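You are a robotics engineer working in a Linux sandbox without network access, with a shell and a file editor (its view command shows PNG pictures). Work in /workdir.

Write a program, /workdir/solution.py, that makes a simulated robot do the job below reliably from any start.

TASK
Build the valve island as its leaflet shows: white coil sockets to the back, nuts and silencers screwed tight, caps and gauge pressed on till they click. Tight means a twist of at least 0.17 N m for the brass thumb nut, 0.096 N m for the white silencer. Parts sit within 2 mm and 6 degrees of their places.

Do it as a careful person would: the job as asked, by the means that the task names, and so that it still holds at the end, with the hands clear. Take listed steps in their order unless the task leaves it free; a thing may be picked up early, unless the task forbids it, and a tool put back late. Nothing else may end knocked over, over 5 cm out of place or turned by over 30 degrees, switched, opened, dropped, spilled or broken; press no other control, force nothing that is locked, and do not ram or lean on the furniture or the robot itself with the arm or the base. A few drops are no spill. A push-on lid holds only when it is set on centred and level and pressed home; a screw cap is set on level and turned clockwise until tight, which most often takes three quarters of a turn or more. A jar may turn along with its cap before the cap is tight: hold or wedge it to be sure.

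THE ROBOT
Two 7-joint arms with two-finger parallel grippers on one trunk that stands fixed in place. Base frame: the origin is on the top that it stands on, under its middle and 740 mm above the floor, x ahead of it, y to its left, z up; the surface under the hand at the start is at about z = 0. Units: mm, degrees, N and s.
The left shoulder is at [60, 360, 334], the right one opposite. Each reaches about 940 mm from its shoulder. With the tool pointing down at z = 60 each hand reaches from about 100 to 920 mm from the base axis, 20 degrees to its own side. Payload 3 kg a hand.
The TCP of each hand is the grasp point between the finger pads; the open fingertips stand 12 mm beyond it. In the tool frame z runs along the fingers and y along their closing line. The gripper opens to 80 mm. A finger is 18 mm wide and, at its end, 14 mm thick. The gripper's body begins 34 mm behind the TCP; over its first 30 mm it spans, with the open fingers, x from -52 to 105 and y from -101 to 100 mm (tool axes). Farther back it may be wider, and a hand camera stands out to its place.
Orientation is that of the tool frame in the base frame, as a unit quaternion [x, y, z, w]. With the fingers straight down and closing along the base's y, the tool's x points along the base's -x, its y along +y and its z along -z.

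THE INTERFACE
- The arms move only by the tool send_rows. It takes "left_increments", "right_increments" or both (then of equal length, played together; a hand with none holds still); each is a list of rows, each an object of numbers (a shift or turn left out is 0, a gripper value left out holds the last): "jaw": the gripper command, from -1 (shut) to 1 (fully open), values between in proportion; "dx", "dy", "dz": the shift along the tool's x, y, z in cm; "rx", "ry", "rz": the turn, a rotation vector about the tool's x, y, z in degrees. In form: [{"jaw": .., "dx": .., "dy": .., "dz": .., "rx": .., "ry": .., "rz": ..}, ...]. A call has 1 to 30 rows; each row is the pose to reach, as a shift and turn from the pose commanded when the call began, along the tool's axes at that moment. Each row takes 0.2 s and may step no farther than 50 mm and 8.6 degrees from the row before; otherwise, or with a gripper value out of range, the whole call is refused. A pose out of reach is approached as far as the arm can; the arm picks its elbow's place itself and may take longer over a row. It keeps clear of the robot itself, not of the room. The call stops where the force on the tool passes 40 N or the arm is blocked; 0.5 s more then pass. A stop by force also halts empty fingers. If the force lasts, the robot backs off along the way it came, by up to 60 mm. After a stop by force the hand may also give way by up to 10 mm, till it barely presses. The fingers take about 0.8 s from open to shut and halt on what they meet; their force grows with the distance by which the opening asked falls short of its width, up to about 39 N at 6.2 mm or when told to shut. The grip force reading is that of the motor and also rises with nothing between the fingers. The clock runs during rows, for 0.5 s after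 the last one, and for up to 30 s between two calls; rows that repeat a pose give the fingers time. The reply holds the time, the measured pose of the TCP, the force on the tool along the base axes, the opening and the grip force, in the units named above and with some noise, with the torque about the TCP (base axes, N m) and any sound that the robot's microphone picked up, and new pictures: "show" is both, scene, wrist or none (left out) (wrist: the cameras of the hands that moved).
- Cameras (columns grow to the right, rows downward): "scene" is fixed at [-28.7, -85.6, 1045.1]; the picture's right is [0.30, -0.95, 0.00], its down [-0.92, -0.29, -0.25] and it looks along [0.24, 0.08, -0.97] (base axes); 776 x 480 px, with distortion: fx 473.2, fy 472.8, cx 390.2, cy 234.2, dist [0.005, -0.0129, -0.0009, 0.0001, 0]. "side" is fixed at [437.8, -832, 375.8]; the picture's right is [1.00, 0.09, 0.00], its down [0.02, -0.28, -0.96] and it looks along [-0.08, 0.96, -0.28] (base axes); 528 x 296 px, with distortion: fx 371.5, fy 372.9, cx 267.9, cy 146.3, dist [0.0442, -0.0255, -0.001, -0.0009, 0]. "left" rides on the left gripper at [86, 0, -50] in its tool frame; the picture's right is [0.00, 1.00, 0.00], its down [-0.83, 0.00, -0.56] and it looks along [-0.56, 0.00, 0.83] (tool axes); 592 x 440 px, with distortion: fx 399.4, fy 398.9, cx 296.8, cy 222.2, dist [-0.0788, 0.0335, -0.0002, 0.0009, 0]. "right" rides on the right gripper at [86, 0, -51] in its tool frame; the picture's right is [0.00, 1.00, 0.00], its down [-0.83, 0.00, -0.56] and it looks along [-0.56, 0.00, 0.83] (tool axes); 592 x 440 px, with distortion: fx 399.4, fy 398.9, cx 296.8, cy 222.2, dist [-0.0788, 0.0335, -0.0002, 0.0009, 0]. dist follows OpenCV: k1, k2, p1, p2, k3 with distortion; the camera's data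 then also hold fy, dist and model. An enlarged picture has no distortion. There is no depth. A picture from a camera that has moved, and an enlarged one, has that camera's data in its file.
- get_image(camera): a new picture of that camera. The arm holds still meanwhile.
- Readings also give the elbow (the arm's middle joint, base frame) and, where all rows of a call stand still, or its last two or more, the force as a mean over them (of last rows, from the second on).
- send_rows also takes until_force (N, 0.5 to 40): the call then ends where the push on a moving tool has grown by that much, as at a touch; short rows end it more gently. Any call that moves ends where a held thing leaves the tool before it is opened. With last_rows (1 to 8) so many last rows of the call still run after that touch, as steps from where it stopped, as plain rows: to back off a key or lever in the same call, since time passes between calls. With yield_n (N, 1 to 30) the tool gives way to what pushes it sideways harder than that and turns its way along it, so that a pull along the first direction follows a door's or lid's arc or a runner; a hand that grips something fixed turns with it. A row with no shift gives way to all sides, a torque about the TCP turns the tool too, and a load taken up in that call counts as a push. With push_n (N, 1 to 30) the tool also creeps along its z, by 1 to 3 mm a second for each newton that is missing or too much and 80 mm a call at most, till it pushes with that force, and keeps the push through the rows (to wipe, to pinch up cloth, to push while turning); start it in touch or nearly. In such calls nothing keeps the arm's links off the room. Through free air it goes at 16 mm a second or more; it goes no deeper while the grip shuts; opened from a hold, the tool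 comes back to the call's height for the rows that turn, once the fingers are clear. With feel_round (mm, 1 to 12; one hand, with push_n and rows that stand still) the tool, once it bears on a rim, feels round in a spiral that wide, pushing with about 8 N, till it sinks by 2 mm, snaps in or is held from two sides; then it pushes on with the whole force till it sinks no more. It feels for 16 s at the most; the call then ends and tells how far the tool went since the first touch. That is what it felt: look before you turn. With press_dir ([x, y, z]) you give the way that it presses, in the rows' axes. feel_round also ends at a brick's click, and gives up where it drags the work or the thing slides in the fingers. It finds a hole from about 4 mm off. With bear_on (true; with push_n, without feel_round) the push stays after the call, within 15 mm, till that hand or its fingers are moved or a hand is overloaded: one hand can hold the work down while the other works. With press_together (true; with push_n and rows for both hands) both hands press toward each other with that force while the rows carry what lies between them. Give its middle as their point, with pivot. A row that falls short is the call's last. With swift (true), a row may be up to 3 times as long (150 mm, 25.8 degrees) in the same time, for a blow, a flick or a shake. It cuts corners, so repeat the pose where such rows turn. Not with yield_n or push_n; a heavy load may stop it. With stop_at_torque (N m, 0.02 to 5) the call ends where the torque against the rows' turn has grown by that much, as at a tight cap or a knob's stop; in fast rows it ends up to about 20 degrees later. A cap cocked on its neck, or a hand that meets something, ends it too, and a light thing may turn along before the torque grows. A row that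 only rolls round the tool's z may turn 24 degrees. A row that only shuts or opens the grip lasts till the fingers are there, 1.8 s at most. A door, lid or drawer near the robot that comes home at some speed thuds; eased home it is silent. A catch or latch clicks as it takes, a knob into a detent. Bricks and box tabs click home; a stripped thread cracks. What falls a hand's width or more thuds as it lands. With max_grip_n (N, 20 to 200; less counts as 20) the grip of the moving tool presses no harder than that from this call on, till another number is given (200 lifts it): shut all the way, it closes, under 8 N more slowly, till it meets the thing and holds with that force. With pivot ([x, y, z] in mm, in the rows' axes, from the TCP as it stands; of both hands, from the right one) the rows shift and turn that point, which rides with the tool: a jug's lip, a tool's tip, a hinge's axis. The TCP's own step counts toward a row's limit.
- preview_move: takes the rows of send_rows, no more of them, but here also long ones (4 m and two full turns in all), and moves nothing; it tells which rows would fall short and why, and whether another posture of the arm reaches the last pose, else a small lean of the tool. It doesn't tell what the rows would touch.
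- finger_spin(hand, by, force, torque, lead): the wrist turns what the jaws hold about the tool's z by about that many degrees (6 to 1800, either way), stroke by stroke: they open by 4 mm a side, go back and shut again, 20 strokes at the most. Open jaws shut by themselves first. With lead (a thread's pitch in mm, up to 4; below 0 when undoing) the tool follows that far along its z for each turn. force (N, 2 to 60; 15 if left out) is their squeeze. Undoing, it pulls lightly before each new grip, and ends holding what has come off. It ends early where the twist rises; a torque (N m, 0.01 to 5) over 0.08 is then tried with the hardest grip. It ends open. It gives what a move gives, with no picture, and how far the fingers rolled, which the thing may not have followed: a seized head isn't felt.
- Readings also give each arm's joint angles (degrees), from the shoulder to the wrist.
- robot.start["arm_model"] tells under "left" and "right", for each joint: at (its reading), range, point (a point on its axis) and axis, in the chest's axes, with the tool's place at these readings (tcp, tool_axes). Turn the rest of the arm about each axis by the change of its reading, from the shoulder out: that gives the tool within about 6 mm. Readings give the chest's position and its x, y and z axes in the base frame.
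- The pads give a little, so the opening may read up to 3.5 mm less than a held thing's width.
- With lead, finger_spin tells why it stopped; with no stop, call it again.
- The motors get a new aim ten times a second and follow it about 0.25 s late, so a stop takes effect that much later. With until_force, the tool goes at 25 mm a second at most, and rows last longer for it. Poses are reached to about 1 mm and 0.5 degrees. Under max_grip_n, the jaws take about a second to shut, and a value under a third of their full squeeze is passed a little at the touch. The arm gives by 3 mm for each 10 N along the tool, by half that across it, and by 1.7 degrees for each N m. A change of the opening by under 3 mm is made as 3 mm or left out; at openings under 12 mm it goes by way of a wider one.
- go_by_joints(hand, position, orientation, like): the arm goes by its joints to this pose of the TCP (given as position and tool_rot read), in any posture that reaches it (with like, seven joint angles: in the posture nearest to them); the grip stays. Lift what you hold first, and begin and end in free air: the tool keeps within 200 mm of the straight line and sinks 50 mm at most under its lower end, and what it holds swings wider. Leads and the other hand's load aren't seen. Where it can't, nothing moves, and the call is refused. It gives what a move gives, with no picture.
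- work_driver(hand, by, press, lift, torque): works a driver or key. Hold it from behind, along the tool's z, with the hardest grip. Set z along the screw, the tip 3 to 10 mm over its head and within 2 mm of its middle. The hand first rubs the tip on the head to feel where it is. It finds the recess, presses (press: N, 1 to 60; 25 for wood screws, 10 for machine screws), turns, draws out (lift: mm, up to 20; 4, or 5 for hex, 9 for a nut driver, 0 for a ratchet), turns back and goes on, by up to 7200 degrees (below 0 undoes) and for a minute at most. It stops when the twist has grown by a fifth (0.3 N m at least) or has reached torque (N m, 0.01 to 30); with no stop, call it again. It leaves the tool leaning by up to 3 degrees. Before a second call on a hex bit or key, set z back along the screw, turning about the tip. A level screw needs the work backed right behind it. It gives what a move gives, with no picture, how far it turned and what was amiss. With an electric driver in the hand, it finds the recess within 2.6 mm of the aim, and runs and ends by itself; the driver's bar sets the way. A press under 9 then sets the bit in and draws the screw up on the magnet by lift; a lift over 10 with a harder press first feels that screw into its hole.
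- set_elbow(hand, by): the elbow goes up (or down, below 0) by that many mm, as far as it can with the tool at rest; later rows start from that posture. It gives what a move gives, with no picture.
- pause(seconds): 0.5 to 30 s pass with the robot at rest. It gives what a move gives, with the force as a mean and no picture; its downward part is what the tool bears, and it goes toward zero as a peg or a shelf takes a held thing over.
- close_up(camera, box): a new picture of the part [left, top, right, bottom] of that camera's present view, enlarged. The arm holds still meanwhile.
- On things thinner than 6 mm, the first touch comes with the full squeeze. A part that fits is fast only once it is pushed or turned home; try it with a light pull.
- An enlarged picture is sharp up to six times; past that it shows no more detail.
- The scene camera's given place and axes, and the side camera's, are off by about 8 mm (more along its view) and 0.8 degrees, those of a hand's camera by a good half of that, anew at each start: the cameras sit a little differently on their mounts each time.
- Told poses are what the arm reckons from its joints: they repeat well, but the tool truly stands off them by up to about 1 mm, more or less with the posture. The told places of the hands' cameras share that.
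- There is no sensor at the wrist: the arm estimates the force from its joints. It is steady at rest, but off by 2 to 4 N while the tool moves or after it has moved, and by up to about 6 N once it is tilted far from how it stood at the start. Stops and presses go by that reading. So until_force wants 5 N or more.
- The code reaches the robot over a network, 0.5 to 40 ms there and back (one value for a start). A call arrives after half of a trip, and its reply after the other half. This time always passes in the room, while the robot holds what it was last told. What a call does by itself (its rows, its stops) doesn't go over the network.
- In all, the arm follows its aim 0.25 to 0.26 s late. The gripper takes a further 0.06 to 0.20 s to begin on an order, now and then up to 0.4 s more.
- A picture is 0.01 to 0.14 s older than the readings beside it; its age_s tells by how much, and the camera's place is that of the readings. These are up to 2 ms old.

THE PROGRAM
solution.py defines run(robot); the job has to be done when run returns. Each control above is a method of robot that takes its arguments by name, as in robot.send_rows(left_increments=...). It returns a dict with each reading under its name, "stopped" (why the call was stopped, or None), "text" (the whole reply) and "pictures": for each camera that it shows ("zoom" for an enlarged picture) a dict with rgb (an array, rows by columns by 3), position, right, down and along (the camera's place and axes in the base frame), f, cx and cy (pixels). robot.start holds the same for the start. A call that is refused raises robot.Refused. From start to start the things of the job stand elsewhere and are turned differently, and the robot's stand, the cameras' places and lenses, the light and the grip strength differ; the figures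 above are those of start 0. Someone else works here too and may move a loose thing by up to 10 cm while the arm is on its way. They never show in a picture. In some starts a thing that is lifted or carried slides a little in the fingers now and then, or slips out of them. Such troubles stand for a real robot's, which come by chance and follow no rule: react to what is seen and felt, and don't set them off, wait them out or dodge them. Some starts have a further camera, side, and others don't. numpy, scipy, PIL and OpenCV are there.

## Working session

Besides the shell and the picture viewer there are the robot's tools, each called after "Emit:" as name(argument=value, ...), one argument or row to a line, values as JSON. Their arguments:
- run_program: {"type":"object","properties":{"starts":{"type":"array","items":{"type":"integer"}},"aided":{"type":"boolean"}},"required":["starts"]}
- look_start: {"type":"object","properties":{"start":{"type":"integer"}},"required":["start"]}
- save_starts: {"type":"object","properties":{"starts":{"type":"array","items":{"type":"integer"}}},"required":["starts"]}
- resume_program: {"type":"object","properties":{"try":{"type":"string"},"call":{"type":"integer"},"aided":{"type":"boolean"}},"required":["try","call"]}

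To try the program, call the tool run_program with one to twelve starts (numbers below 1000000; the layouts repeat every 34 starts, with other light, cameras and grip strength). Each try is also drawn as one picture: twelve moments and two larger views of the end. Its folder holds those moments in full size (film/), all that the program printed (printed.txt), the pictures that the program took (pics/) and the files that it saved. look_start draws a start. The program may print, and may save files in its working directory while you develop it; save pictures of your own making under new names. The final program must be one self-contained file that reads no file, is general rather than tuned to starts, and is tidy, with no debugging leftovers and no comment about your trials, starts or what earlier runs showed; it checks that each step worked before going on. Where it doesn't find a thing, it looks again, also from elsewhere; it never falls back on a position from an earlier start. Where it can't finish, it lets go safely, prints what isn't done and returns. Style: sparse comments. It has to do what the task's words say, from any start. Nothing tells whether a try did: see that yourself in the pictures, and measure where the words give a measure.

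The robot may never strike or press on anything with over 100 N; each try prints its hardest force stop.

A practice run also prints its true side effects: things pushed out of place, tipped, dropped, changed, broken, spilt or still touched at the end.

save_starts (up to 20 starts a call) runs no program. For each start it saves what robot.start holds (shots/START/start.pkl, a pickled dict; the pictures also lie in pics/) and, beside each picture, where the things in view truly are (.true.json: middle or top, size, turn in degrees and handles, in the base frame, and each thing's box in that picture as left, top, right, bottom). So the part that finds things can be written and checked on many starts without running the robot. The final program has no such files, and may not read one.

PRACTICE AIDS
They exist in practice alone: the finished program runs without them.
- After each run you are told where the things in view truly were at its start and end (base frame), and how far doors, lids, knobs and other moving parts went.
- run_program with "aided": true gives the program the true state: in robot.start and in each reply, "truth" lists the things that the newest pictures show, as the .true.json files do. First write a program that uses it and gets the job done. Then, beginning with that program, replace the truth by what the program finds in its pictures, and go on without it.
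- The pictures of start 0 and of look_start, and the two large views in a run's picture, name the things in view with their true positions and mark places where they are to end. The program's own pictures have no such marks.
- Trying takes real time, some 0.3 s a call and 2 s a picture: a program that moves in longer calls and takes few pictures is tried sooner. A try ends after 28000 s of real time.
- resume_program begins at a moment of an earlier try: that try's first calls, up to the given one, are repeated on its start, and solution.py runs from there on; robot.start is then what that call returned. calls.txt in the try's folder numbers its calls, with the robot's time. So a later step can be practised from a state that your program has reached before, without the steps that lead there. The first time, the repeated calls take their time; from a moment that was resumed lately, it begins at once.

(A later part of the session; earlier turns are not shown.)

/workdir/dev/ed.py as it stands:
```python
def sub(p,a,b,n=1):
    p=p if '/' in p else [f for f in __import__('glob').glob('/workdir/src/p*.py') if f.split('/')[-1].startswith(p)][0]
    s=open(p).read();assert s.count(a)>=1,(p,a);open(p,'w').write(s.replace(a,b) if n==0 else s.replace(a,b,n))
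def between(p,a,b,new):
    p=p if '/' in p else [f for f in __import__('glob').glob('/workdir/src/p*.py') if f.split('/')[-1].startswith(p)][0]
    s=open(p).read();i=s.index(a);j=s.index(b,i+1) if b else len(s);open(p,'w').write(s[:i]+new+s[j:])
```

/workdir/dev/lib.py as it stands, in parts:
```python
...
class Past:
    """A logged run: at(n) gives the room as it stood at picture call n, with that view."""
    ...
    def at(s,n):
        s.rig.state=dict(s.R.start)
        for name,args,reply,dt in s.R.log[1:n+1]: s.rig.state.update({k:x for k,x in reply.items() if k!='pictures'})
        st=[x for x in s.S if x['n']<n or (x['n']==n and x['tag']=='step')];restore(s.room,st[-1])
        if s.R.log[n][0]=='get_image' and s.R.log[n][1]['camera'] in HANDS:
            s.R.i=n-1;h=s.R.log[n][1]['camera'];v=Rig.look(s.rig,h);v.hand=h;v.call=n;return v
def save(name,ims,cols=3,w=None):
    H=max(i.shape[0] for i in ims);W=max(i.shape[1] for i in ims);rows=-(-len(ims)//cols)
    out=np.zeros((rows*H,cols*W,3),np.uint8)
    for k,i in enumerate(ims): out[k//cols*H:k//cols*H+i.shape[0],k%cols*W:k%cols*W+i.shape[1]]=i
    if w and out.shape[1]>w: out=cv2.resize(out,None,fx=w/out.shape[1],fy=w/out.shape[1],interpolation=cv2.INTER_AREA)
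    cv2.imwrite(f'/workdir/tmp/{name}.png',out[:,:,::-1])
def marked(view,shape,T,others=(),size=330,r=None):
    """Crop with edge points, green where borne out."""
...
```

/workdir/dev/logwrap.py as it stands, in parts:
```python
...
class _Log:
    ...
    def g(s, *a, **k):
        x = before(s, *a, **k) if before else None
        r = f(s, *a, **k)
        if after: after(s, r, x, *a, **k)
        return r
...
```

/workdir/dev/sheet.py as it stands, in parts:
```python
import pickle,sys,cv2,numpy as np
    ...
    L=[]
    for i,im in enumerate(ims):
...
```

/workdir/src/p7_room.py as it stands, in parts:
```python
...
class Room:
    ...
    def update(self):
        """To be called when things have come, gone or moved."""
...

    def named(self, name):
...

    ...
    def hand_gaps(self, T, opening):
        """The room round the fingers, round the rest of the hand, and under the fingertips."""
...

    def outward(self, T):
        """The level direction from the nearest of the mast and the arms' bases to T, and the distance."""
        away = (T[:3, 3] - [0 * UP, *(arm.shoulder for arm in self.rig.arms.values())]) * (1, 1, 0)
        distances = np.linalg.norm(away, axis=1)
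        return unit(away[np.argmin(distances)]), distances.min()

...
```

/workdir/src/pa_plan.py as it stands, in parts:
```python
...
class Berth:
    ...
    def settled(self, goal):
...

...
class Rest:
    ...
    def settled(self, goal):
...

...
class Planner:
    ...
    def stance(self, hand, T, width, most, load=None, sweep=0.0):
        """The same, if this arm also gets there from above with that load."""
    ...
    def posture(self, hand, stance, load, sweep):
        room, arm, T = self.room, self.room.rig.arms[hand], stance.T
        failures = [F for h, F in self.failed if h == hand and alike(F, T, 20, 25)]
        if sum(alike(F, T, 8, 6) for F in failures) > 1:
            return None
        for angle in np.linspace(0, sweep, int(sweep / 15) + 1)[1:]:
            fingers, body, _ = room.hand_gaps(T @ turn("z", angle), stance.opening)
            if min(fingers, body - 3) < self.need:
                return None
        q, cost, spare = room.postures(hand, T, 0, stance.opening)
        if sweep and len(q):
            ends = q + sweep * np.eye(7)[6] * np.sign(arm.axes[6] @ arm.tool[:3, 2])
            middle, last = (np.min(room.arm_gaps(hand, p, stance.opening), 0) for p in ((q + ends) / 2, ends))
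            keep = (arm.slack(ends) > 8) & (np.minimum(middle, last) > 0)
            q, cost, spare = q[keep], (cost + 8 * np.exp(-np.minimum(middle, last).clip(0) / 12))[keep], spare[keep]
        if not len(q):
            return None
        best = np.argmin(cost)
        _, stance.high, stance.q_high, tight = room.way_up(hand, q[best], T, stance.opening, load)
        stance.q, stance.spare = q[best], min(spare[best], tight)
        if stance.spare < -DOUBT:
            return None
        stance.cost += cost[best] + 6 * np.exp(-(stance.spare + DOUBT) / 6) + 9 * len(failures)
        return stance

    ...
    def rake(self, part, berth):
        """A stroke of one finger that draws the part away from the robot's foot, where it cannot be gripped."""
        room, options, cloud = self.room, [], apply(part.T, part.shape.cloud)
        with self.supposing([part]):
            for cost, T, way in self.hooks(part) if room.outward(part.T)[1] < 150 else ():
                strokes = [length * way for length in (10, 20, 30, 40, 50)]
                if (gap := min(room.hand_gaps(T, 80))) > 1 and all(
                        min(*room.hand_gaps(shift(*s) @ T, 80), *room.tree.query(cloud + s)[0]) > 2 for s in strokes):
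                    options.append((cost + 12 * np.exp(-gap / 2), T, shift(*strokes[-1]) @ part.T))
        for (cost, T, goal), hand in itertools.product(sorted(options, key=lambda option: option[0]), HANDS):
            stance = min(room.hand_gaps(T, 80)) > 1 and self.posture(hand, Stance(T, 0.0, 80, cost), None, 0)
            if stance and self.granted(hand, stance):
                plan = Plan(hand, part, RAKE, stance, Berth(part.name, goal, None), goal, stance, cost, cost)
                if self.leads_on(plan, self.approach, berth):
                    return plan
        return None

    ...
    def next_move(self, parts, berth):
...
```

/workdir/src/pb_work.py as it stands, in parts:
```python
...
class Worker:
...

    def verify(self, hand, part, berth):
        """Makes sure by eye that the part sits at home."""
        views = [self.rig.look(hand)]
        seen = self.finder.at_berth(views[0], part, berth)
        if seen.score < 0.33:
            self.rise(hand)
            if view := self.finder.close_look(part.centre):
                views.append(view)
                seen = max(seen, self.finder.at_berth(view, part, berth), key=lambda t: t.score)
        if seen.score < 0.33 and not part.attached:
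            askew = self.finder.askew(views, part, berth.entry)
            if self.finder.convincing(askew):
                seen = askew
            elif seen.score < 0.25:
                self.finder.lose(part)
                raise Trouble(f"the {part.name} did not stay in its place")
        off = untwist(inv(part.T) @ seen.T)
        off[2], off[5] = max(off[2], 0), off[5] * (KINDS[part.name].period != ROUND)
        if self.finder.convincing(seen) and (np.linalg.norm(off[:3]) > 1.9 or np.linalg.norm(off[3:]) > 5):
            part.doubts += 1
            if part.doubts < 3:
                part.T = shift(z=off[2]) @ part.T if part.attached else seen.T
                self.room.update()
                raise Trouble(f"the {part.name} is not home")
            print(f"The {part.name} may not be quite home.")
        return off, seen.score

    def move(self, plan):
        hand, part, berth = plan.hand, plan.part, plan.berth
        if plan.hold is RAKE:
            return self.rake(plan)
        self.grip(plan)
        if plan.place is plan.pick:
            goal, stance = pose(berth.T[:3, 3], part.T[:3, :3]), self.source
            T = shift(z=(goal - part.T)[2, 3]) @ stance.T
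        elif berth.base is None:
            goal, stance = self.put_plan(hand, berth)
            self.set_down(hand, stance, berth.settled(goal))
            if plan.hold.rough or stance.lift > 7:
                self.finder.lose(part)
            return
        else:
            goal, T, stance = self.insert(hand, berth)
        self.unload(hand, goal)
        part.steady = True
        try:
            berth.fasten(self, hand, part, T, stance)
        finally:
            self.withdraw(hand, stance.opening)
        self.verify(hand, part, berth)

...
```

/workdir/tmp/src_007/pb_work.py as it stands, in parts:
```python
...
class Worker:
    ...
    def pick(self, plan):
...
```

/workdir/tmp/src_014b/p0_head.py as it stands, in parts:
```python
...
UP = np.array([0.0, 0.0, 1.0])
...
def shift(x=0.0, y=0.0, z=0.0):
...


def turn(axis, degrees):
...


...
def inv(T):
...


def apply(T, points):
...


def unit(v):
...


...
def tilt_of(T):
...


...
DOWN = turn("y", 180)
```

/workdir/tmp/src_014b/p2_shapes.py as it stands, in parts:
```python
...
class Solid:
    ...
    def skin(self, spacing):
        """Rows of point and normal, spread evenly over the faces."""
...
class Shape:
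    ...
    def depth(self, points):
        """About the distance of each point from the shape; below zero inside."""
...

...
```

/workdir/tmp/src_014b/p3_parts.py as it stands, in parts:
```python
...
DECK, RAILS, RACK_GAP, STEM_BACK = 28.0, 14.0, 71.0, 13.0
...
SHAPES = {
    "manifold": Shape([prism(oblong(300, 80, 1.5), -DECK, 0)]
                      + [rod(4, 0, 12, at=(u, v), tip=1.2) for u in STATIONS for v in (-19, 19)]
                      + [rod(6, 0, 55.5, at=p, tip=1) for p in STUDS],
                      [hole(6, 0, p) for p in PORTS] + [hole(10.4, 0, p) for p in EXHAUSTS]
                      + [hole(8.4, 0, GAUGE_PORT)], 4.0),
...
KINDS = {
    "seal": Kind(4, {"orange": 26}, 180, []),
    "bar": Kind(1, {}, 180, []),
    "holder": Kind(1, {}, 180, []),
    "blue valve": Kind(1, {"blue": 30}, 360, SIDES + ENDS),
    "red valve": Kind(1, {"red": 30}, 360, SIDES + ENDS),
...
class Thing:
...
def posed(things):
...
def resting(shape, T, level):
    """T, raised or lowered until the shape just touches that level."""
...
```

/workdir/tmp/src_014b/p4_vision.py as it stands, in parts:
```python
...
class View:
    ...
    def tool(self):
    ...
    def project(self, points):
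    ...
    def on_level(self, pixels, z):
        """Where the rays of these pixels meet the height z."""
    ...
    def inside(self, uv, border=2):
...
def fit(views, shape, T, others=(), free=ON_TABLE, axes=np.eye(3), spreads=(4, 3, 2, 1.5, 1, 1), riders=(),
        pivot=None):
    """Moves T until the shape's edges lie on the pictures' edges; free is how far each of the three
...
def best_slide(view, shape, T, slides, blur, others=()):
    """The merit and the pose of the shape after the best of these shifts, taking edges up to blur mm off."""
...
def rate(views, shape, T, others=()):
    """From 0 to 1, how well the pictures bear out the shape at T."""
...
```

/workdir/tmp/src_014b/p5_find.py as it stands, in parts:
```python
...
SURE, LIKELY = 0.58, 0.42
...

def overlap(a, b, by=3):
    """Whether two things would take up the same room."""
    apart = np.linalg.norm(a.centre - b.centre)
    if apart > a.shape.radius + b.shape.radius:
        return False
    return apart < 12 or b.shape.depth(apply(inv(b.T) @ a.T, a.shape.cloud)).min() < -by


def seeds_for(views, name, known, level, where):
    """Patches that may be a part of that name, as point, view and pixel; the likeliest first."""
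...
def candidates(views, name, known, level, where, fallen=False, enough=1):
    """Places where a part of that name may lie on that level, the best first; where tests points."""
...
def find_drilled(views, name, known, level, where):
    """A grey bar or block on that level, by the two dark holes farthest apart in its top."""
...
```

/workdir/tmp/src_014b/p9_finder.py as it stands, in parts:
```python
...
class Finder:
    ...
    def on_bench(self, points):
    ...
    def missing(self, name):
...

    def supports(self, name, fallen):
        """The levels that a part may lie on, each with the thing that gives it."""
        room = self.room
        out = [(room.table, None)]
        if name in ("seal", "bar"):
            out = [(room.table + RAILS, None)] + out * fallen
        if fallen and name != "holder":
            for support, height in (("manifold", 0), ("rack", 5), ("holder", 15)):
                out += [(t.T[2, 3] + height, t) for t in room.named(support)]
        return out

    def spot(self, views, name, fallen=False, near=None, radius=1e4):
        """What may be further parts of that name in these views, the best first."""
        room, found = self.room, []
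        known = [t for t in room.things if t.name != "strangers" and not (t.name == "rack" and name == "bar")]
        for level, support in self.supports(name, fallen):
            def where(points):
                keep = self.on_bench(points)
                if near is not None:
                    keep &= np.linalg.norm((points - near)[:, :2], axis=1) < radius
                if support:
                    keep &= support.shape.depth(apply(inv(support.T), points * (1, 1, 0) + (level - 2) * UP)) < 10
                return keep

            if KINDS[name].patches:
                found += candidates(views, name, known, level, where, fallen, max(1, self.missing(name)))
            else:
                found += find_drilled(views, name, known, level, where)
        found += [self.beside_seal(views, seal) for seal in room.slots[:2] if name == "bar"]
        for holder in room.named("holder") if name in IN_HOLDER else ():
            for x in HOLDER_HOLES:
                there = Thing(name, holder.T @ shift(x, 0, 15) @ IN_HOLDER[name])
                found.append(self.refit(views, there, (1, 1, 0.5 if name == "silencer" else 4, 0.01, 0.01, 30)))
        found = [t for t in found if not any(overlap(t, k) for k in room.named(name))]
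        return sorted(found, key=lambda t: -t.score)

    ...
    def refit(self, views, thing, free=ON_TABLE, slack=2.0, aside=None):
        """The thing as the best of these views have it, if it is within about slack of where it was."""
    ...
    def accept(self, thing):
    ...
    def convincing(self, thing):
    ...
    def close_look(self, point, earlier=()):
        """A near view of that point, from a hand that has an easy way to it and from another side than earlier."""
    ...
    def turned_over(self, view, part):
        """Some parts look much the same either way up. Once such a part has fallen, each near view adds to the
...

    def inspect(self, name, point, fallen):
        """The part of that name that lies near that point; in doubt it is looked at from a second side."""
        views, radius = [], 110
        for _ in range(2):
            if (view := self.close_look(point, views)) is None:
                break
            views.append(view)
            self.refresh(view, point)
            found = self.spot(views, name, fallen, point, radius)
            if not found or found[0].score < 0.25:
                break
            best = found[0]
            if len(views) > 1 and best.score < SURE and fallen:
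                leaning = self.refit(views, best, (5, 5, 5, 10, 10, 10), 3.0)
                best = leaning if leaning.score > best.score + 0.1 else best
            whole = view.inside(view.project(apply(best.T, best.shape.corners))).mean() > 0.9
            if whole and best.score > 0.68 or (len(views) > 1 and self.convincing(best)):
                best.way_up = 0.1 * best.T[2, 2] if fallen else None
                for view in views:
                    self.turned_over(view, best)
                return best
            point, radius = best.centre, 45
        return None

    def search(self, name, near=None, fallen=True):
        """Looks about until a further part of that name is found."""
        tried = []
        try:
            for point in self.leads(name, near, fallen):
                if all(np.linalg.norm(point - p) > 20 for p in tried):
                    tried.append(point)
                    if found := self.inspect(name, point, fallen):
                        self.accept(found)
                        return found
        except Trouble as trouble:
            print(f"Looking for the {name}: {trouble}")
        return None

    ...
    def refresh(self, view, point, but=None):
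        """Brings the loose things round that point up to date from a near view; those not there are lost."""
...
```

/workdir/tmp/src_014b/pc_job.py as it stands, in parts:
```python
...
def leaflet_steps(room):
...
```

```bash
cd /workdir/dev; cat > e4.py <<'E'
from ed import *
sub('pa','''                if (gap := min(room.hand_gaps(T, 80))) > 1 and all(
                        min(*room.hand_gaps(shift(*s) @ T, 80), *room.tree.query(cloud + s)[0]) > 2 for s in strokes):
''','''                if (gap := room.hand_room(T, 80)) > 1 and all(
                        min(room.hand_room(shift(*s) @ T, 80), *room.tree.query(cloud + s)[0]) > 1 for s in strokes):
''')
sub('pa','''            stance = min(room.hand_gaps(T, 80)) > 1 and self''','''            stance = room.hand_room(T, 80) > 1 and self''')
sub('pa','''            fingers, body, _ = room.hand_gaps(T @ turn("z", angle), stance.opening)
            if min(fingers, body - 3) < self.need:
''','''            if room.hand_room(T @ turn("z", angle), stance.opening) < self.need:
''')
sub('p7','''    def outward(self, T):''','''    def hand_room(self, T, opening):
        """The least of these; the rest of the hand, which is known less well than the fingers, needs more."""
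        fingers, body, floor = self.hand_gaps(T, opening)
        return min(fingers, body - 3, floor)

    def outward(self, T):''')
sub('p5','''def overlap(a, b, by=3):''','''def all_attitudes(name):
    """Orientations all round, some 20 degrees apart."""
    n, period = np.arange(110) + 0.5, KINDS[name].period
    return [turn("z", 137.508 * k) @ turn("y", np.degrees(np.arccos(1 - k / 55))) @ turn("z", spin)
            for k in n for spin in range(0, period, 20)]


def match_leaning(views, view, pixel, name, level, others):
    """The same for a part that leans on something in any attitude; it takes two views to tell how high it lies."""
    shape, guesses, free = SHAPES[name], [], (5, 5, 5, 12, 12, 12)
    slides = np.array([(x, y, 0) for x in np.arange(-21, 22, 3.0) for y in np.arange(-21, 22, 3.0)])
    for R in all_attitudes(name):
        T = resting(shape, R, level + 6)
        middle = apply(T, shape.skin[shape.skin_tones > 0, 0].mean(0))
        T = shift(*(view.on_level(pixel, middle[2] + 5)[0] - middle)[:2]) @ T
        guesses.append(best_slide(view, shape, T, slides, 2.0, others))
    spreads = np.geomspace(4 * view.focal[0] / np.linalg.norm(view.eye - T[:3, 3]), 1.2, 5)
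    poses = [fit([view], shape, T, others, free, spreads=spreads) for _, T in sorted(guesses, key=lambda g: -g[0])[:40]]
    found = []
    for T in sorted(poses, key=lambda T: -rate([view], shape, T, others))[:8]:
        along = np.arange(-15, 45, 1.5)[:, None] * unit(view.eye - apply(T, shape.middle))
        for second in views:
            T = T if second is view else best_slide(second, shape, T, along, 2.0, others)[1]
        T = fit(views, shape, T, others, free, spreads=spreads)
        if apply(T, shape.corners)[:, 2].min() > level - 3:
            found.append(Thing(name, T, rate(views, shape, T, others)))
    return max(found, key=lambda t: t.score, default=None)


def overlap(a, b, by=3):''')
E
python3 e4.py; grep -A14 "block slipped" ../runs/014_start83/dbg.txt | cut -c1-150; cat > t142.py <<'E'
from lib import *
np.set_printoptions(precision=1)
P=Past('014_start83');ims=[]
V={n:P.at(n) for n in (247,249,322,324,348,378,381) if n in P.pics}
P.at(249);room=P.room;known=[t for t in room.things if t.name not in('strangers',)];others=posed(known);pt=np.array([309,311,15.])
print(list(V),[(n,v.eye.round()) for n,v in V.items()])
for a,b in eval(sys.argv[1]):
    vs=[V[a],V[b]];seeds=seeds_for(vs,'block',known,room.table,lambda p:np.linalg.norm((p-pt)[:,:2],axis=1)<110)
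    print(a,b,[s[0][:2].round() for s in seeds[:6]],[(t.centre,round(t.score,2)) for t in P.F.spot(vs,'block',True,pt,110)[:2]])
    for p,v,px in seeds[:2]:
        t=time.time();r=match_leaning(vs,v,px,'block',room.table,others);print('  ',p,r and (r.centre,round(tilt_of(r.T)),round(r.score,2),apply(r.T,r.shape.corners)[:,2].min().round(1)),round(time.time()-t))
        if r and len(ims)<8: ims+=[marked(w,r.shape,r.T,others,330) for w in vs]
save('a',ims,4)
E
rm -f ../tmp/a.png; timeout 550 python3 t142.py "[(247,249),(322,324),(378,381)]"
```

```text
244   TROUBLE the block slipped out of the fingers
244  search block [286.97 294.73 145.69]
249   inspect [287. 295.  15.] None
252   changes [294. 281.  12.]
254   inspect [121. 443.  16.] None
258   inspect [241. 162.  16.] None
267   inspect [300. -82.  16.] None
276   inspect [347.  89.  44.] None
287   inspect [344.  72.  16.] None
296   TROUBLE go_by_joints was refused: it found no way there; nothing moved
301   inspect [ 248. -407.   26.] None
310   inspect [239.  63.  16.] None
317  found None
317  search block
319   changes [294. 281.  12.]
[247, 249, 322, 324, 348, 378, 381] [(247, array([392., 230., 223.])), (249, array([279., 109., 224.])), (322, array([398., 216., 221.])), (324, array([410., 371., 225.])), (348, array([237., 136., 224.])), (378, array([351., 181., 225.])), (381, array([414., 310., 263.]))]
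247 249 [array([321., 297.]), array([316., 296.]), array([336., 234.]), array([361., 239.]), array([351., 231.]), array([398., 282.])] [(array([344.4, 214. ,  16.2]), np.float64(0.31)), (array([345.9, 210.3,  21.2]), np.float64(0.3))]
   [320.6 296.7  19.4] (array([308.1, 310.9,  25.9]), 157, np.float64(0.58), np.float64(1.9)) 3
   [316.3 295.5  19.4] (array([321. , 291.4,  30.4]), 134, np.float64(0.32), np.float64(-0.1)) 5
322 324 [array([320., 297.]), array([303., 319.]), array([338., 234.]), array([398., 282.]), array([385., 388.]), array([395., 251.])] [(array([301.7, 311.4,  16.2]), np.float64(0.39)), (array([302.3, 309.2,  21.2]), np.float64(0.35))]
   [320.1 296.7  19.4] (array([308.9, 310.7,  27.7]), 159, np.float64(0.64), np.float64(3.9)) 4
   [302.6 319.1  19.4] (array([308.9, 310.7,  27.7]), 159, np.float64(0.64), np.float64(3.9)) 3
378 381 [array([319., 295.]), array([322., 297.]), array([338., 234.]), array([298., 322.]), array([336., 238.]), array([397., 281.])] [(array([344. , 207.3,  16.2]), np.float64(0.34)), (array([346.2, 206.9,  21.2]), np.float64(0.34))]
   [319.2 295.3  19.4] (array([308. , 311.1,  25.9]), 159, np.float64(0.62), np.float64(2.2)) 3
   [321.9 296.9  19.4] (array([308.2, 312.2,  23. ]), 15, np.float64(0.39), np.float64(4.2)) 4
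```

View /workdir/tmp/a.png

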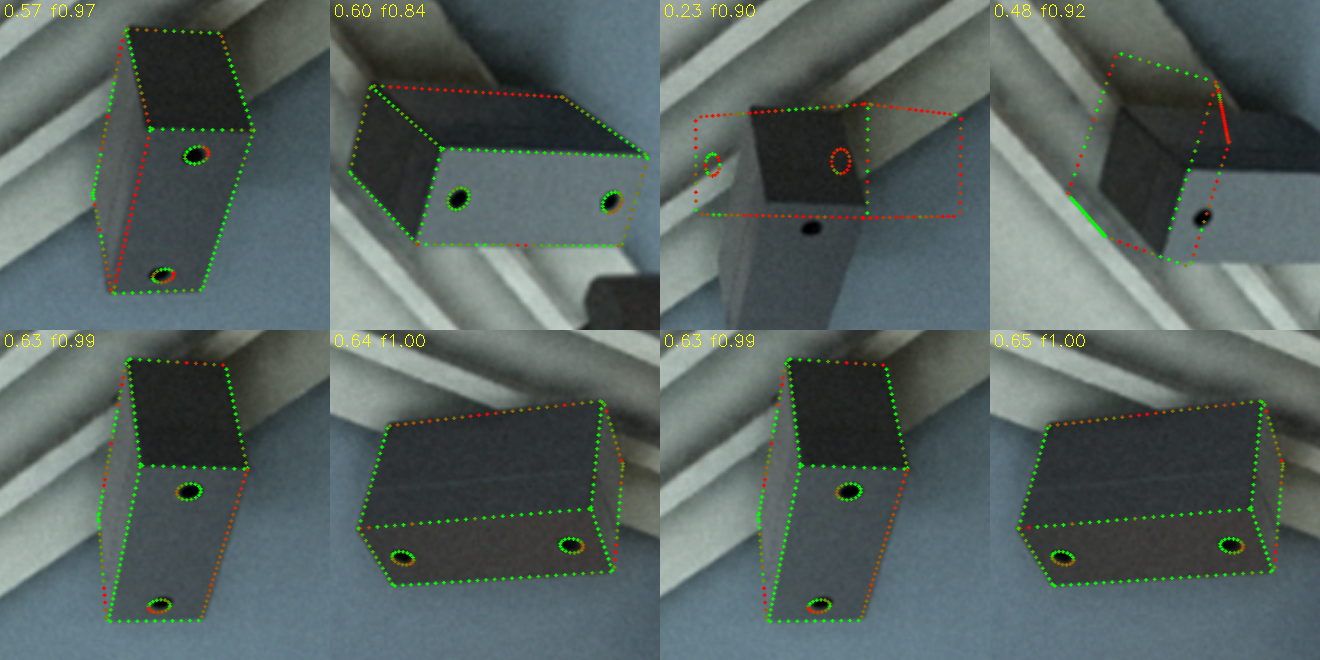

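```bash
cd /workdir/dev; grep -h -A1 "slipped" ../runs/01[0-4]*/dbg.txt | grep search | awk '{$1="";$2="";print}' | sed -e 's/  */ /g' | cut -c1-60 | tr '\n' ';'; echo; for f in ../runs/01[0-4]*/dbg.txt; do awk '/slipped/{s=1} s&&/found/{print FILENAME,$0; s=0}' $f; done | cut -c9-90 | sed -e 's/  */ /g'; sed -n 1,146p mock.py | cut -c1-220
```

```text
 silencer [ 440.44 -339.45 144.97]; nut [107.13 3.51 81.73]; coil [ 255.55 -235.95 124.25]; coil [ 209.8 -166.34 91.73]; nut [ 245.54 -262.7 137.45]; blue valve [215.37 101.12 166.18]; block [136.12 137.8 146.62]; bar [412.96 475.84 95.41]; nut [421.17 201.32 72.05]; coil [ 338.69 -160.1 121.15]; silencer [417.68 -67.13 151.89]; nut [ 193.49 -200.91 63.62]; nut [ 429.71 -254.34 145.96]; silencer [ 203.81 -200.86 138.99]; block [119.01 15.45 150.73]; green valve [360.77 190.63 103.43]; block [242.68 306.33 144.65]; block [290.87 63.99 146.35]; green valve [146.69 512.86 84.57]; silencer [315.57 -47.97 60.55]; red valve [149.54 545.62 179.75]; red valve [418.45 206.87 146.52]; green valve [418.31 199.56 95.03]; coil [ 287.75 -103.08 90.97]; green valve [552.87 301.26 110.73]; coil [ 281.7 -194.85 66.11]; coil [239.64 -69.87 95.22]; silencer [ 188.04 -184.66 116.16]; block [387.35 89.99 80.7 ]; block [362.29 436.58 81.89]; block [286.97 294.73 145.69]; nut [ 211.07 -371.93 63.31]; coil [ 198.74 -403.2 90.12]; coil [419.92 1.31 137.88]; coil [311. -52.84 143.95]; coil [ 305.91 -360.26 70.7 ]; silencer [ 300.04 -319.75 10.27]; nut [310.19 136.15 123.22]; coil [168.42 46.23 144.2 ]; nut [ 309.65 -153.36 138.2 ];
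010_start35/dbg.txt 684 found [ 276. -425. 9.] 90 0.68
010_start37/dbg.txt 449 found [107. 3. 8.] 0 0.86
010_start37/dbg.txt 594 found [ 280. -253. 17.] 90 0.75
010_start40/dbg.txt 571 found [ 169. -176. 17.] 90 0.76
010_start41/dbg.txt 347 found [ 245. -265. 7.] 0 0.75
010_start43/dbg.txt 287 found [288. 123. 11.] 90 0.85
010_start50/dbg.txt 177 found [125. 132. 16.] 0 0.64
010_start51/dbg.txt 274 found [409. 473. 18.] 0 0.98
010_start51/dbg.txt 375 found [421. 202. 7.] 0 0.69
010_start61/dbg.txt 488 found [ 338. -160. 14.] 0 0.7
011_start39/dbg.txt 124 found [ 478. -196. 9.] 90 0.62
011_start39/dbg.txt 520 found [ 197. -202. 8.] 0 0.7
011_start39/dbg.txt 1032 found [ 431. -254. 8.] 0 0.76
011_start45/dbg.txt 316 found [ 213. -209. 9.] 90 0.72
011_start45/dbg.txt 487 found [191. -7. 26.] 90 0.63
011_start47/dbg.txt 424 found [363. 189. 34.] 0 0.79
011_start49/dbg.txt 196 found [241. 284. 11.] 90 0.64
011_start49/dbg.txt 348 found [237. 161. 26.] 90 0.84
011_start49/dbg.txt 1179 TROUBLE go_by_joints was refused: it found no way there
011_start49/dbg.txt 1562 found [315. -48. 44.] 2 0.48
011_start53/dbg.txt 489 found [211. 649. 11.] 90 0.8
011_start53/dbg.txt 537 found [414. 219. 26.] 90 0.73
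011_start53/dbg.txt 672 found [415. 201. 34.] 0 0.79
011_start53/dbg.txt 946 found [318. -80. 11.] 90 0.68
011_start55/dbg.txt 617 found [572. 265. 34.] 0 0.62
011_start55/dbg.txt 935 found [ 282. -194. 14.] 0 0.8
011_start56/dbg.txt 824 found [206. -94. 11.] 90 0.59
011_start57/dbg.txt 849 found [ 188. -172. 9.] 90 0.71
014_start100/dbg.txt 332 found [389. 89. 16.] 0 0.74
014_start72/dbg.txt 616 found [364. 438. 18.] 1 0.63
014_start83/dbg.txt 296 TROUBLE go_by_joints was refused: it found no way there;
014_start93/dbg.txt 533 TROUBLE go_by_joints was refused: it found no way there;
014_start93/dbg.txt 856 found [ 174. -380. 16.] 90 0.76
014_start93/dbg.txt 893 found [418. 9. 14.] 0 0.74
014_start93/dbg.txt 916 found [436. 19. 11.] 90 0.77
014_start93/dbg.txt 953 found [ 301. -360. 11.] 90 0.85
014_start93/dbg.txt 1313 found [ 346. -336. 9.] 90 0.7
014_start97/dbg.txt 597 found [310. 137. 7.] 0 0.72
014_start97/dbg.txt 712 found [162. 96. 11.] 90 0.67
014_start99/dbg.txt 619 found [ 309. -154. 7.] 0 0.73
"""Kinematic stand-in for the robot with a flat-shaded renderer, for catching logic errors offline."""
from lib import *
RGB={None:(150,150,140),'black':(40,40,37),'white':(190,188,175),'orange':(184,103,47),'red':(136,48,40),'green':(49,106,69),'blue':(50,80,127),'brass':(135,100,45),'yellow':(169,137,32)}
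ALIAS={'orange seal plate':'seal','black blanking block':'block','clamp bar':'bar','solenoid coil':'coil','brass thumb nut':'nut','yellow coil cap':'cap'}
def sharp():
    for x in SHAPES.values(): x.rounding=0.
def truth_pose(t):
    n=ALIAS.get(t['name'],t['name']);R=turn('z',t['yaw'])
    return n,shift(*t['centre'])@R@shift(*-SHAPES[n].middle)
def faces(solid):
    if not hasattr(solid,'F'):
        solid.F=[]
        for p in solid.planes:
            c=solid.corners[abs(solid.corners@p[:3]+p[3])<2e-3];c=np.unique(c.round(4),axis=0)
            if len(c)<3: continue
            a=unit(c[0]-c.mean(0));b=np.cross(p[:3],a);d=c-c.mean(0);solid.F.append((c[np.argsort(np.arctan2(d@b,d@a))],p[:3]))
    return solid.F
def render(view,items,island,rng):
    K=2;H,W=view.height*K,view.width*K
    if not hasattr(view.camera,'rays'):
        g=np.stack(np.meshgrid((np.arange(W)+.5)/K-.5,(np.arange(H)+.5)/K-.5),-1).reshape(-1,1,2)
        xy=cv2.undistortPoints((g-view.centre)/view.focal,np.eye(3),view.dist).reshape(H,W,2);view.camera.rays=np.dstack([xy,np.ones((H,W))]).astype(np.float32)
    F=view.frame;r=view.camera.rays@F[:3,:3].T.astype(np.float32);eye=F[:3,3]
    z=np.where(r[...,2]<-1e-3,-eye[2]/np.minimum(r[...,2],-1e-3),1e4).astype(np.float32)
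    B=inv(island);p=(r*z[...,None]+eye.astype(np.float32))@B[:2,:3].T.astype(np.float32)+B[:2,3].astype(np.float32)
    im=np.empty((H,W,3),np.float32);im[:]=(150,145,125)
    im[(abs(p[...,0])<405)&(p[...,1]>-115)&(p[...,1]<420)]=(78,86,88);im[(p[...,0]>425)&(p[...,1]>-115)&(p[...,1]<420)]=(90,100,68)
    def poly(X,n,col,bias=0):
        if (apply(inv(F),X)[:,2]<8).any() or n@(eye-X[0])<=0: return
        X=np.vstack([np.linspace(a,b,int(np.linalg.norm(b-a)/15)+1,endpoint=False) for a,b in zip(X,np.roll(X,-1,0))])
        uv=(view.project(X)+.5)*K-.5;lo=np.maximum(np.floor(uv.min(0)),0).astype(int);hi=np.minimum(np.ceil(uv.max(0))+1,(W,H)).astype(int)
        if (hi<=lo).any(): return
        m=np.zeros((hi[1]-lo[1],hi[0]-lo[0]),np.uint8);cv2.fillPoly(m,[((uv-lo)*16).round().astype(np.int32)],1,shift=4)
        S=np.s_[lo[1]:hi[1],lo[0]:hi[0]];d=(n@(X[0]-eye))/np.minimum(r[S]@n.astype(np.float32),-1e-4)-bias
        m=(m>0)&(d<z[S]);z[S][m]=d[m];im[S][m]=col
    for name,shape,T in items:
        c=apply(T,shape.middle)
        if shape.radius<60 and not view.inside(view.project(c),-150): continue
        for s in shape.solids:
            col=np.array(RGB[s.colour]if name not in('leaflet','finger','rack') else {'leaflet':(200,198,185),'finger':(45,42,40),'rack':(120,120,110)}[name],float)
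            for c,n in faces(s):
                n=T[:3,:3]@n;poly(apply(T,c),n,col*(.72+.28*n[2]+.12*n[1]+.06*n[0]))
        h=shape.edges[shape.edge_tones==1]
        for k in range(0,len(h)-15,16): poly(apply(T,h[k:k+16,0]),T[:3,:3]@h[k,2],(14,14,14),.6)
    im=cv2.GaussianBlur(cv2.resize(im,(view.width,view.height),interpolation=cv2.INTER_AREA),(0,0),.7)
    return np.clip(im+rng.normal(0,1.5,im.shape),0,255).astype(np.uint8)
class Mock:
    class Refused(Exception): pass
    def __init__(s,n,extra=None):
        s.start=start(n);s.A=arms(n);s.rng=np.random.default_rng(n);s.t=0;s.n=0;s.pics=0
        s.q={h:np.array(s.start[h+'_joint angles']) for h in HANDS};s.T={h:s.A[h].tools(s.q[h])[0] for h in HANDS};s.op=dict.fromkeys(HANDS,80.);s.held=dict.fromkeys(HANDS)
        M=pickle.load(open('/workdir/tmp/Ms.pkl','rb'))[n] if n!=4 else shift(290,420,0)
        s.M=shift(290,M[1,3],28)@turn('z',-90);s.things=[Thing('manifold',s.M),Thing('fittings',s.M),Thing('leaflet',s.M@shift(0,215,-28)),Thing('leaflet',s.M@shift(691,213,-28))]
        s.things+=[Thing(*truth_pose(t)) for t in things(n)]
        S=[t for t in s.things if t.name=='seal'];s.things.append(Thing('rack',shift(*np.mean([t.T[:2,3] for t in S],0),0)@turn('z',yaw_of(S[0].T))))
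        def free(name,R,box):
            for i in range(999):
                t=Thing(name,s.M@shift(s.rng.uniform(*box[:2]),s.rng.uniform(*box[2:]),-28)@turn('z',s.rng.uniform(-30,30) if name=='holder' else s.rng.uniform(0,360))@R);t.T=resting(t.shape,t.T,0)
                if t.T[0,3]>110 and all(o.shape.depth(apply(inv(o.T)@t.T,t.shape.cloud)).min()>4 for o in s.things): s.things.append(t);return t
        H=free('holder',np.eye(4),(200,300,60,190));free('gauge',np.eye(4),(250,400,-100,280))
        for i in range(3-sum(t.name=='cap' for t in s.things)): free('cap',np.eye(4),(0,400,-150,200))
        free('silencer',KINDS['silencer'].fallen[0],(-100,250,-150,190))
        if n%2: free('silencer',KINDS['silencer'].fallen[0],(-100,250,-150,190))
        else: s.things.append(Thing('silencer',H.T@shift(z=15)))
        s.cam={}
        for h in HANDS:
            v=View(s.start['pictures'][h],Camera());v.camera.fix=twist(s.rng.normal(0,1,6)*(4,4,4,.4,.4,.4))
            T=pose(s.start[h+'_position'],Rotation.from_quat(s.start[h+'_tool_rot']).as_matrix());s.cam[h]=(v,inv(T)@v.told)
        os.makedirs('pics',exist_ok=True);os.system('rm -f pics/*')
        for c,p in s.start['pictures'].items(): cv2.imwrite('pics/0000_%s.png'%c,p['rgb'][:,:,::-1]);json.dump({},open('pics/0000_%s.json'%c,'w'))
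        s.hits=[];s.slips=list(extra or [])
    def reply(s,dt=0,stopped=None,**k):
        s.t+=dt;s.n+=1;r=dict(time_s=s.t,stopped=stopped,text='',pictures={},**k)
        for h in HANDS:
            r.update({h+'_position':s.T[h][:3,3].tolist(),h+'_tool_rot':Rotation.from_matrix(s.T[h][:3,:3]).as_quat().tolist(),h+'_joint angles':s.q[h].tolist(),h+'_opening':s.op[h],h+'_gripper_force':40. if s.held[h] el
        return r
    def put(s,h,T,like):
        q=s.A[h].postures(T,1.,.2)
        if not len(q): return False
        s.q[h]=q[np.argmin(np.linalg.norm(q-like,axis=1))];s.T[h]=T
        if s.held[h]:
            t=s.held[h][0];z=t.T[2,3];t.T=T@s.held[h][1]
            if z<60<t.T[2,3] and t.name in s.slips:
                s.slips.remove(t.name);F=[np.eye(4)]*(t.name not in IN_HOLDER)+KINDS[t.name].fallen;s.held[h]=None;s.op[h]=0.;c=t.centre
                for i in range(999):
                    t.T=Rest(t,np.r_[c[:2]+s.rng.normal(0,25,2),0],0).lay(turn('z',s.rng.uniform(0,360))@F[s.rng.integers(len(F))]) if i==0 else shift(*c[:2]+s.rng.normal(0,25,2)-t.centre[:2])@t.T
                    if all(o is t or o.shape.depth(apply(inv(o.T)@t.T,t.shape.cloud)).min()>2 for o in s.things): break
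                _dbg('  MOCK drop',t.name,t.centre.round(),round(tilt_of(t.T)))
        return True
    def go_by_joints(s,hand,position,orientation,like):
        q=s.q[hand]
        if not s.put(hand,pose(position,Rotation.from_quat(orientation).as_matrix()),np.array(like)): raise s.Refused('no posture')
        return s.reply(.8+abs(q-s.q[hand]).max()/50)
    def preview_move(s,**k): return {'text':''}
    def get_image(s,camera):
        r=s.shoot(camera);p=r['pictures'][camera];f='pics/%04d_%s.'%(s.n,camera)
        cv2.imwrite(f+'png',p['rgb'][:,:,::-1]);json.dump({'position':list(map(float,p['position']))},open(f+'json','w'));return r
    def shoot(s,camera):
        if camera=='scene':
            if 'scene' not in s.cam: s.cam['scene']=View(s.start['pictures']['scene'],Camera())
            r=s.reply();r['pictures']={'scene':{**s.start['pictures']['scene'],'rgb':render(s.cam['scene'],[(t.name,t.shape,t.T) for t in s.things],s.M,s.rng)}};return r
        v,m=s.cam[camera];v.told=s.T[camera]@m;v.locate();s.pics+=1
        items=[(t.name,t.shape,t.T) for t in s.things]+[('finger',SHAPES['finger'],s.T[camera]@turn('z',a)@shift(y=s.op[camera]/2+1)) for a in(0,180)]
        p=dict(s.start['pictures'][camera]);p.update(rgb=render(v,items,s.M,s.rng),position=v.told[:3,3],right=v.told[:3,0],down=v.told[:3,1],along=v.told[:3,2])
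        r=s.reply();r['pictures']={camera:p};return r
    def pause(s,seconds): return s.reply(seconds)
    def hit(s,h,what):
        T=s.T[h];B=np.vstack([finger_boxes(s.op[h]+1.5),BODY])
        for t in s.things:
            if s.held[h] and t is s.held[h][0]: continue
            if np.linalg.norm(t.centre-T[:3,3])>t.shape.radius+300: continue
            p=apply(inv(T)@t.T,t.shape.cloud)
            for i,b in enumerate(B):
                if (np.maximum(b[::2]-p,p-b[1::2]).max(1)<-.5).any(): s.hits.append((s.n,what,t.name,i));return
    def grip(s,h,w):
        T=s.T[h]
        if s.held[h] and w>s.op[h]:
            t=s.held[h][0];s.held[h]=None
            if tilt_of(t.T)<6:
                lv=[z for z in (0,15,18,28,33,65,73,93) if -13<t.T[2,3]-z<8]
                t.T=shift(*t.T[:2,3],min(lv,key=lambda z:abs(t.T[2,3]-z-(5 if t.name=='seal' else 1))) if lv else t.T[2,3])@turn('z',yaw_of(t.T))
            else:
                tl=min([0]+[tilt_of(R) for R in KINDS[t.name].fallen],key=lambda a:abs(a-tilt_of(t.T)));t.T=Rest(t,np.r_[t.centre[:2],0],tl).settled(t.T)
        elif not s.held[h] and w<s.op[h]:
            for t in s.things:
                if t.name not in KINDS: continue
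                p=apply(inv(T)@t.T,t.shape.cloud);p=p[(abs(p[:,0])<9)&(p[:,2]<12)&(p[:,2]>-8)&(abs(p[:,1])<s.op[h]/2+1)]
                if len(p) and np.ptp(p[:,1])>w:
                    s.held[h]=(t,shift(y=-(p[:,1].max()+p[:,1].min())/2)@inv(T)@t.T);w=np.ptp(p[:,1])-.8;break
        s.op[h]=w
    def send_rows(s,left_increments=None,right_increments=None,**k):
        h,rows=('left',left_increments) if left_increments else ('right',right_increments);T0=s.T[h];assert len(rows)<=30
        last=np.zeros(6)
        for i,r in enumerate(rows):
            v=np.array([r.get(x,0) for x in ROW_KEYS])*(10,10,10,1,1,1);d=untwist(inv(twist(last))@twist(v));last=v
            if np.linalg.norm(d[:3])>50 or np.linalg.norm(d[3:])>(24.01 if np.linalg.norm(d[:5])<1e-6 else 8.6): raise s.Refused('row too long')
            if (i%5==4 or i==len(rows)-1) and v.any():
                if not s.put(h,T0@twist(v),s.q[h]): s.hits.append((s.n,'short'))
            if 'jaw' in r: s.grip(h,40*(r['jaw']+1))
        press=k.get('until_force',0)>10
        if press: s.put(h,T0,s.q[h])
        s.hit(h,'rows');return s.reply(.2*len(rows)+.5,heard='snap' if press else None)
    def finger_spin(s,hand,by,**k):
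        if s.held[hand]: s.grip(hand,s.op[hand]+8)
        t=min([t for t in s.things if t.name in('nut','silencer')],key=lambda t:np.linalg.norm(t.centre-s.T[hand][:3,3]));t.T[2,3]=28 if t.name=='silencer' else 73
        r=s.reply(3,'the twist');r['fingers rolled']=2;return r
```

```bash
cd /workdir/dev; cat > e5.py <<'E'
from ed import *
between('p9','    def supports(self, name, fallen):','        found += [self.beside_seal','''    def supports(self, name, fallen, near=None, radius=1e4):
        """The levels that a part may lie on, each with a test for the points that are on it and near enough."""
        room = self.room
        levels = [(room.table, None)]
        if name in ("seal", "bar"):
            levels = [(room.table + RAILS, None)] + levels * fallen
        if fallen and name != "holder":
            for support, height in (("manifold", 0), ("rack", 5), ("holder", 15)):
                levels += [(t.T[2, 3] + height, t) for t in room.named(support)]
        for level, support in levels:
            def where(points):
                keep = self.on_bench(points)
                if near is not None:
                    keep &= np.linalg.norm((points - near)[:, :2], axis=1) < radius
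                if support:
                    keep &= support.shape.depth(apply(inv(support.T), points * (1, 1, 0) + (level - 2) * UP)) < 10
                return keep

            yield level, where

    def spot(self, views, name, fallen=False, near=None, radius=1e4):
        """What may be further parts of that name in these views, the best first."""
        room, found = self.room, []
        known = [t for t in room.things if t.name != "strangers" and not (t.name == "rack" and name == "bar")]
        for level, where in self.supports(name, fallen, near, radius):
            if KINDS[name].patches:
                found += candidates(views, name, known, level, where, fallen, max(1, self.missing(name)))
            else:
                found += find_drilled(views, name, known, level, where)
''')
between('p9','    def inspect(self, name, point, fallen):','    def search(self','''    def lying(self, views, name, point, fallen):
        """The part of that name that lies flat near that point; in doubt a view from a second side is added."""
        radius = 110
        while (found := self.spot(views, name, fallen, point, radius)) and found[0].score > 0.25:
            best = found[0]
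            if len(views) > 1:
                if best.score < SURE and fallen:
                    tilted = self.refit(views, best, (5, 5, 5, 10, 10, 10), 3.0)
                    best = tilted if tilted.score > best.score + 0.1 else best
                return best if self.convincing(best) else None
            if best.score > 0.68 and views[0].inside(views[0].project(apply(best.T, best.shape.corners))).mean() > 0.9:
                return best
            point, radius = best.centre, 45
            if (view := self.close_look(point, views)) is None:
                break
            views.append(view)
            self.refresh(view, point)
        return None

    def leaning(self, views, name, point):
        """The same for a part that leans on something."""
        first, known = views[0], [t for t in self.room.things if t.name not in ("strangers", "fittings")]

        def match(seeing, pixel, level):
            found = match_leaning(seeing, first, pixel, name, level, posed(known))
            clear = found and not any(overlap(found, t, 7 if t.loose else 5) for t in known)
            return found if clear else Thing(name, None, 0.0)

        hints = [(match([first], pixel, level), level) for level, where in self.supports(name, True, point, 110)
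                 for _, _, pixel in seeds_for([first], name, known, level, where)[:3 if level == self.room.table else 1]]
        hint, level = max(hints, key=lambda h: h[0].score, default=(None, None))
        if hint and hint.score > LIKELY and (view := self.close_look(hint.centre, [first])):
            views.append(view)
            found = match([first, view], first.project(hint.centre), level)
            return found if found.score > 0.52 else None
        return None

    def inspect(self, name, point, fallen):
        """Looks from close by for a part of that name near that point."""
        if (view := self.close_look(point)) is None:
            return None
        self.refresh(view, point)
        views = [view]
        found = self.lying(views, name, point, fallen)
        if fallen and KINDS[name].patches and not (found and found.score > SURE):
            found = max(filter(None, (found, self.leaning(views, name, point))), key=lambda t: t.score, default=None)
        if found and fallen:
            found.way_up = 0.1 * found.T[2, 2]
            for view in views:
                self.turned_over(view, found)
        return found

''')
sub('pb','''    def verify(self, hand, part, berth):
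        """Makes sure by eye that the part sits at home."""''','''    def verify(self, hand, part, berth, tolerance):
        """Makes sure by eye that the part sits at home."""''')
sub('pb','''np.linalg.norm(off[:3]) > 1.9 or''','''np.linalg.norm(off[:3]) > tolerance or''')
sub('pb','''        part.steady = True
        try:''','''        # Touch tells better than the eye that a part has gone all the way down its pins or its stem.
        part.steady, felt_home = True, not berth.fastened and (self.rig.tool(hand) - T)[2, 3] < 1.9
        try:''')
sub('pb','''        self.verify(hand, part, berth)''','''        self.verify(hand, part, berth, 3.5 if felt_home else 1.9)''')
E
python3 e5.py; cat > t143.py <<'E'
from lib import *
np.set_printoptions(precision=1)
P=Past('014_start83')
V={n:P.at(n) for n in (247,249,322,324,348,378,381) if n in P.pics}
for seq in ([247,249,324],[322,324,381],[378,381,249]):
    P.at(249);room=P.room;room.allows=lambda h,T:True;F=P.F;it=iter(seq);F.close_look=lambda p,e=():V[next(it)]
    t=time.time();r=F.inspect('block',np.array([287,295,15.]),True);print(r and (r.centre,round(tilt_of(r.T)),round(r.score,2),r.way_up,r.T[2,:3]),round(time.time()-t),flush=True)
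F.accept(r);pl=Planner(room);berth=[b for b in leaflet_steps(room) if b.name=='block'][0]
for i in range(4):
    t=time.time();p=pl.next_move([r],berth);print(p and (p.hand,round(tilt_of(p.pick.T@DOWN)),p.hold,p.pick.opening,round(p.cost),p.berth is berth,p.goal[:3,3],round(tilt_of(p.goal))),round(time.time()-t),flush=True)
    if not p or p.berth is berth: break
    r.T=p.berth.settled(p.goal);room.update()
E
timeout 550 python3 t143.py
```

```text
(array([308.9, 310.7,  27.6]), 159, np.float64(0.66), np.float64(0.8389286349746995), array([ 0.3,  0.2, -0.9])) 23
(array([308.5, 311.1,  27.2]), 159, np.float64(0.64), np.float64(0.8868774818065022), array([ 0.3,  0.2, -0.9])) 17
None 27Traceback (most recent call last):
  File "/workdir/dev/t143.py", line 8, in <module>
    F.accept(r);pl=Planner(room);berth=[b for b in leaflet_steps(room) if b.name=='block'][0]
    ~~~~~~~~^^^
  File "/workdir/src/p9_finder.py", line 79, in accept
    room.replace([], [thing])
    ~~~~~~~~~~~~^^^^^^^^^^^^^
  File "/workdir/src/p7_room.py", line 61, in replace
    self.update()
    ~~~~~~~~~~~^^
  File "/workdir/src/p7_room.py", line 50, in update
    cloud = np.vstack([apply(t.T, t.shape.cloud) for t in self.things] + [self.stand])
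                             ^^^
AttributeError: 'NoneType' object has no attribute 'T'
```

```bash
cd /workdir/dev; cat > t143.py <<'E'
from lib import *
np.set_printoptions(precision=1)
P=Past('014_start83')
V={n:P.at(n) for n in (247,249,322,324,348,378,381) if n in P.pics}
import lib
ml=match_leaning
def spy(vs,*a):
    r=ml(vs,*a);print('   ml',len(vs),a[3].round(),r and (r.centre,round(tilt_of(r.T)),round(float(r.score),2)));return r
lib.match_leaning=spy
for seq in ([378,381,249],[249,247,247],[324,322,322],[381,378,378],[348,322,322]):
    P.at(249);room=P.room;room.allows=lambda h,T:True;F=P.F;it=iter(seq);F.close_look=lambda p,e=():(print('  look',p),V[next(it)])[1]
    t=time.time();x=F.inspect('block',np.array([287,295,15.]),True);print(x and (x.centre,round(tilt_of(x.T)),round(x.score,2),x.way_up),round(time.time()-t),flush=True);r=x or globals().get('r')
F.accept(r);pl=Planner(room);berth=[b for b in leaflet_steps(room) if b.name=='block'][0]
for i in range(4):
    t=time.time();p=pl.next_move([r],berth);print(p and (p.hand,round(tilt_of(p.pick.T@DOWN)),p.hold,p.pick.opening,round(p.cost),p.berth is berth,p.goal[:3,3],round(tilt_of(p.goal))),round(time.time()-t),flush=True)
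    if not p or p.berth is berth: break
    r.T=p.berth.settled(p.goal);room.update()
E
timeout 550 python3 t143.py
```

```text
  look [287. 295.  15.]
  look [349.1 204.9  54.2]
   ml 1 0.0 (array([308.8, 311.2,  24.3]), 16, 0.59)
   ml 1 0.0 (array([354.9, 221.6,  37.2]), 81, 0.37)
   ml 1 0.0 (array([348.7, 205.9,  22.9]), 158, 0.37)
   ml 1 28.0 (array([356.7, 206.8,  74.9]), 93, 0.41)
   ml 1 5.0 (array([309.2, 310. ,  25.7]), 16, 0.59)
  look [309.2 310.   25.7]
   ml 2 5.0 (array([317.3, 284.1,  36.9]), 90, 0.37)
None 28
  look [287. 295.  15.]
  look [331.6 234.   44.2]
   ml 1 0.0 (array([320.1, 289.3,  32.9]), 134, 0.52)
   ml 1 0.0 (array([345.6, 203.6,  38.1]), 118, 0.37)
   ml 1 0.0 (array([402.7, 252. ,  27.1]), 154, 0.28)
   ml 1 28.0 (array([350.5, 192.4,  61.3]), 19, 0.35)
   ml 1 5.0 (array([322.6, 274. ,  48.2]), 120, 0.49)
  look [320.1 289.3  32.9]
   ml 2 0.0 (array([318.8, 283.6,  39.2]), 133, 0.3)
None 27
  look [287. 295.  15.]
  look [298.7 308.2  16.2]
   ml 1 0.0 (array([311.3, 312. ,  31.8]), 159, 0.67)
   ml 1 5.0 (array([311.5, 312.1,  32.1]), 21, 0.67)
  look [311.5 312.1  32.1]
   ml 2 5.0 (array([308.9, 310.7,  27.7]), 159, 0.64)
(array([308.9, 310.7,  27.7]), 159, np.float64(0.64), np.float64(0.8734795438855167)) 11
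  look [287. 295.  15.]
  look [300.  309.5  16.2]
   ml 1 0.0 (array([309.8, 311.1,  30.2]), 158, 0.75)
   ml 1 0.0 (array([309.8, 311.1,  30.2]), 158, 0.75)
   ml 1 0.0 (array([346.1, 219.7,  29.7]), 161, 0.48)
   ml 1 5.0 (array([310. , 311.1,  30.6]), 158, 0.75)
  look [310.  311.1  30.6]
   ml 2 5.0 (array([308. , 311.1,  25.9]), 159, 0.62)
(array([308. , 311.1,  25.9]), 159, np.float64(0.62), np.float64(0.8300575611258895)) 19
  look [287. 295.  15.]
   ml 1 0.0 (array([293.3, 280.9,  31.2]), 99, 0.52)
   ml 1 0.0 (array([328.3, 249. ,  30.2]), 40, 0.38)
   ml 1 0.0 (array([382.5, 240.3,  35.3]), 77, 0.23)
   ml 1 28.0 (array([299.7, 231.7,  65.2]), 105, 0.39)
   ml 1 5.0 (array([303. , 279.8,  44.8]), 67, 0.41)
  look [293.3 280.9  31.2]
   ml 2 0.0 (array([307.8, 280.7,  28.6]), 94, 0.24)
None 26
None 26
```

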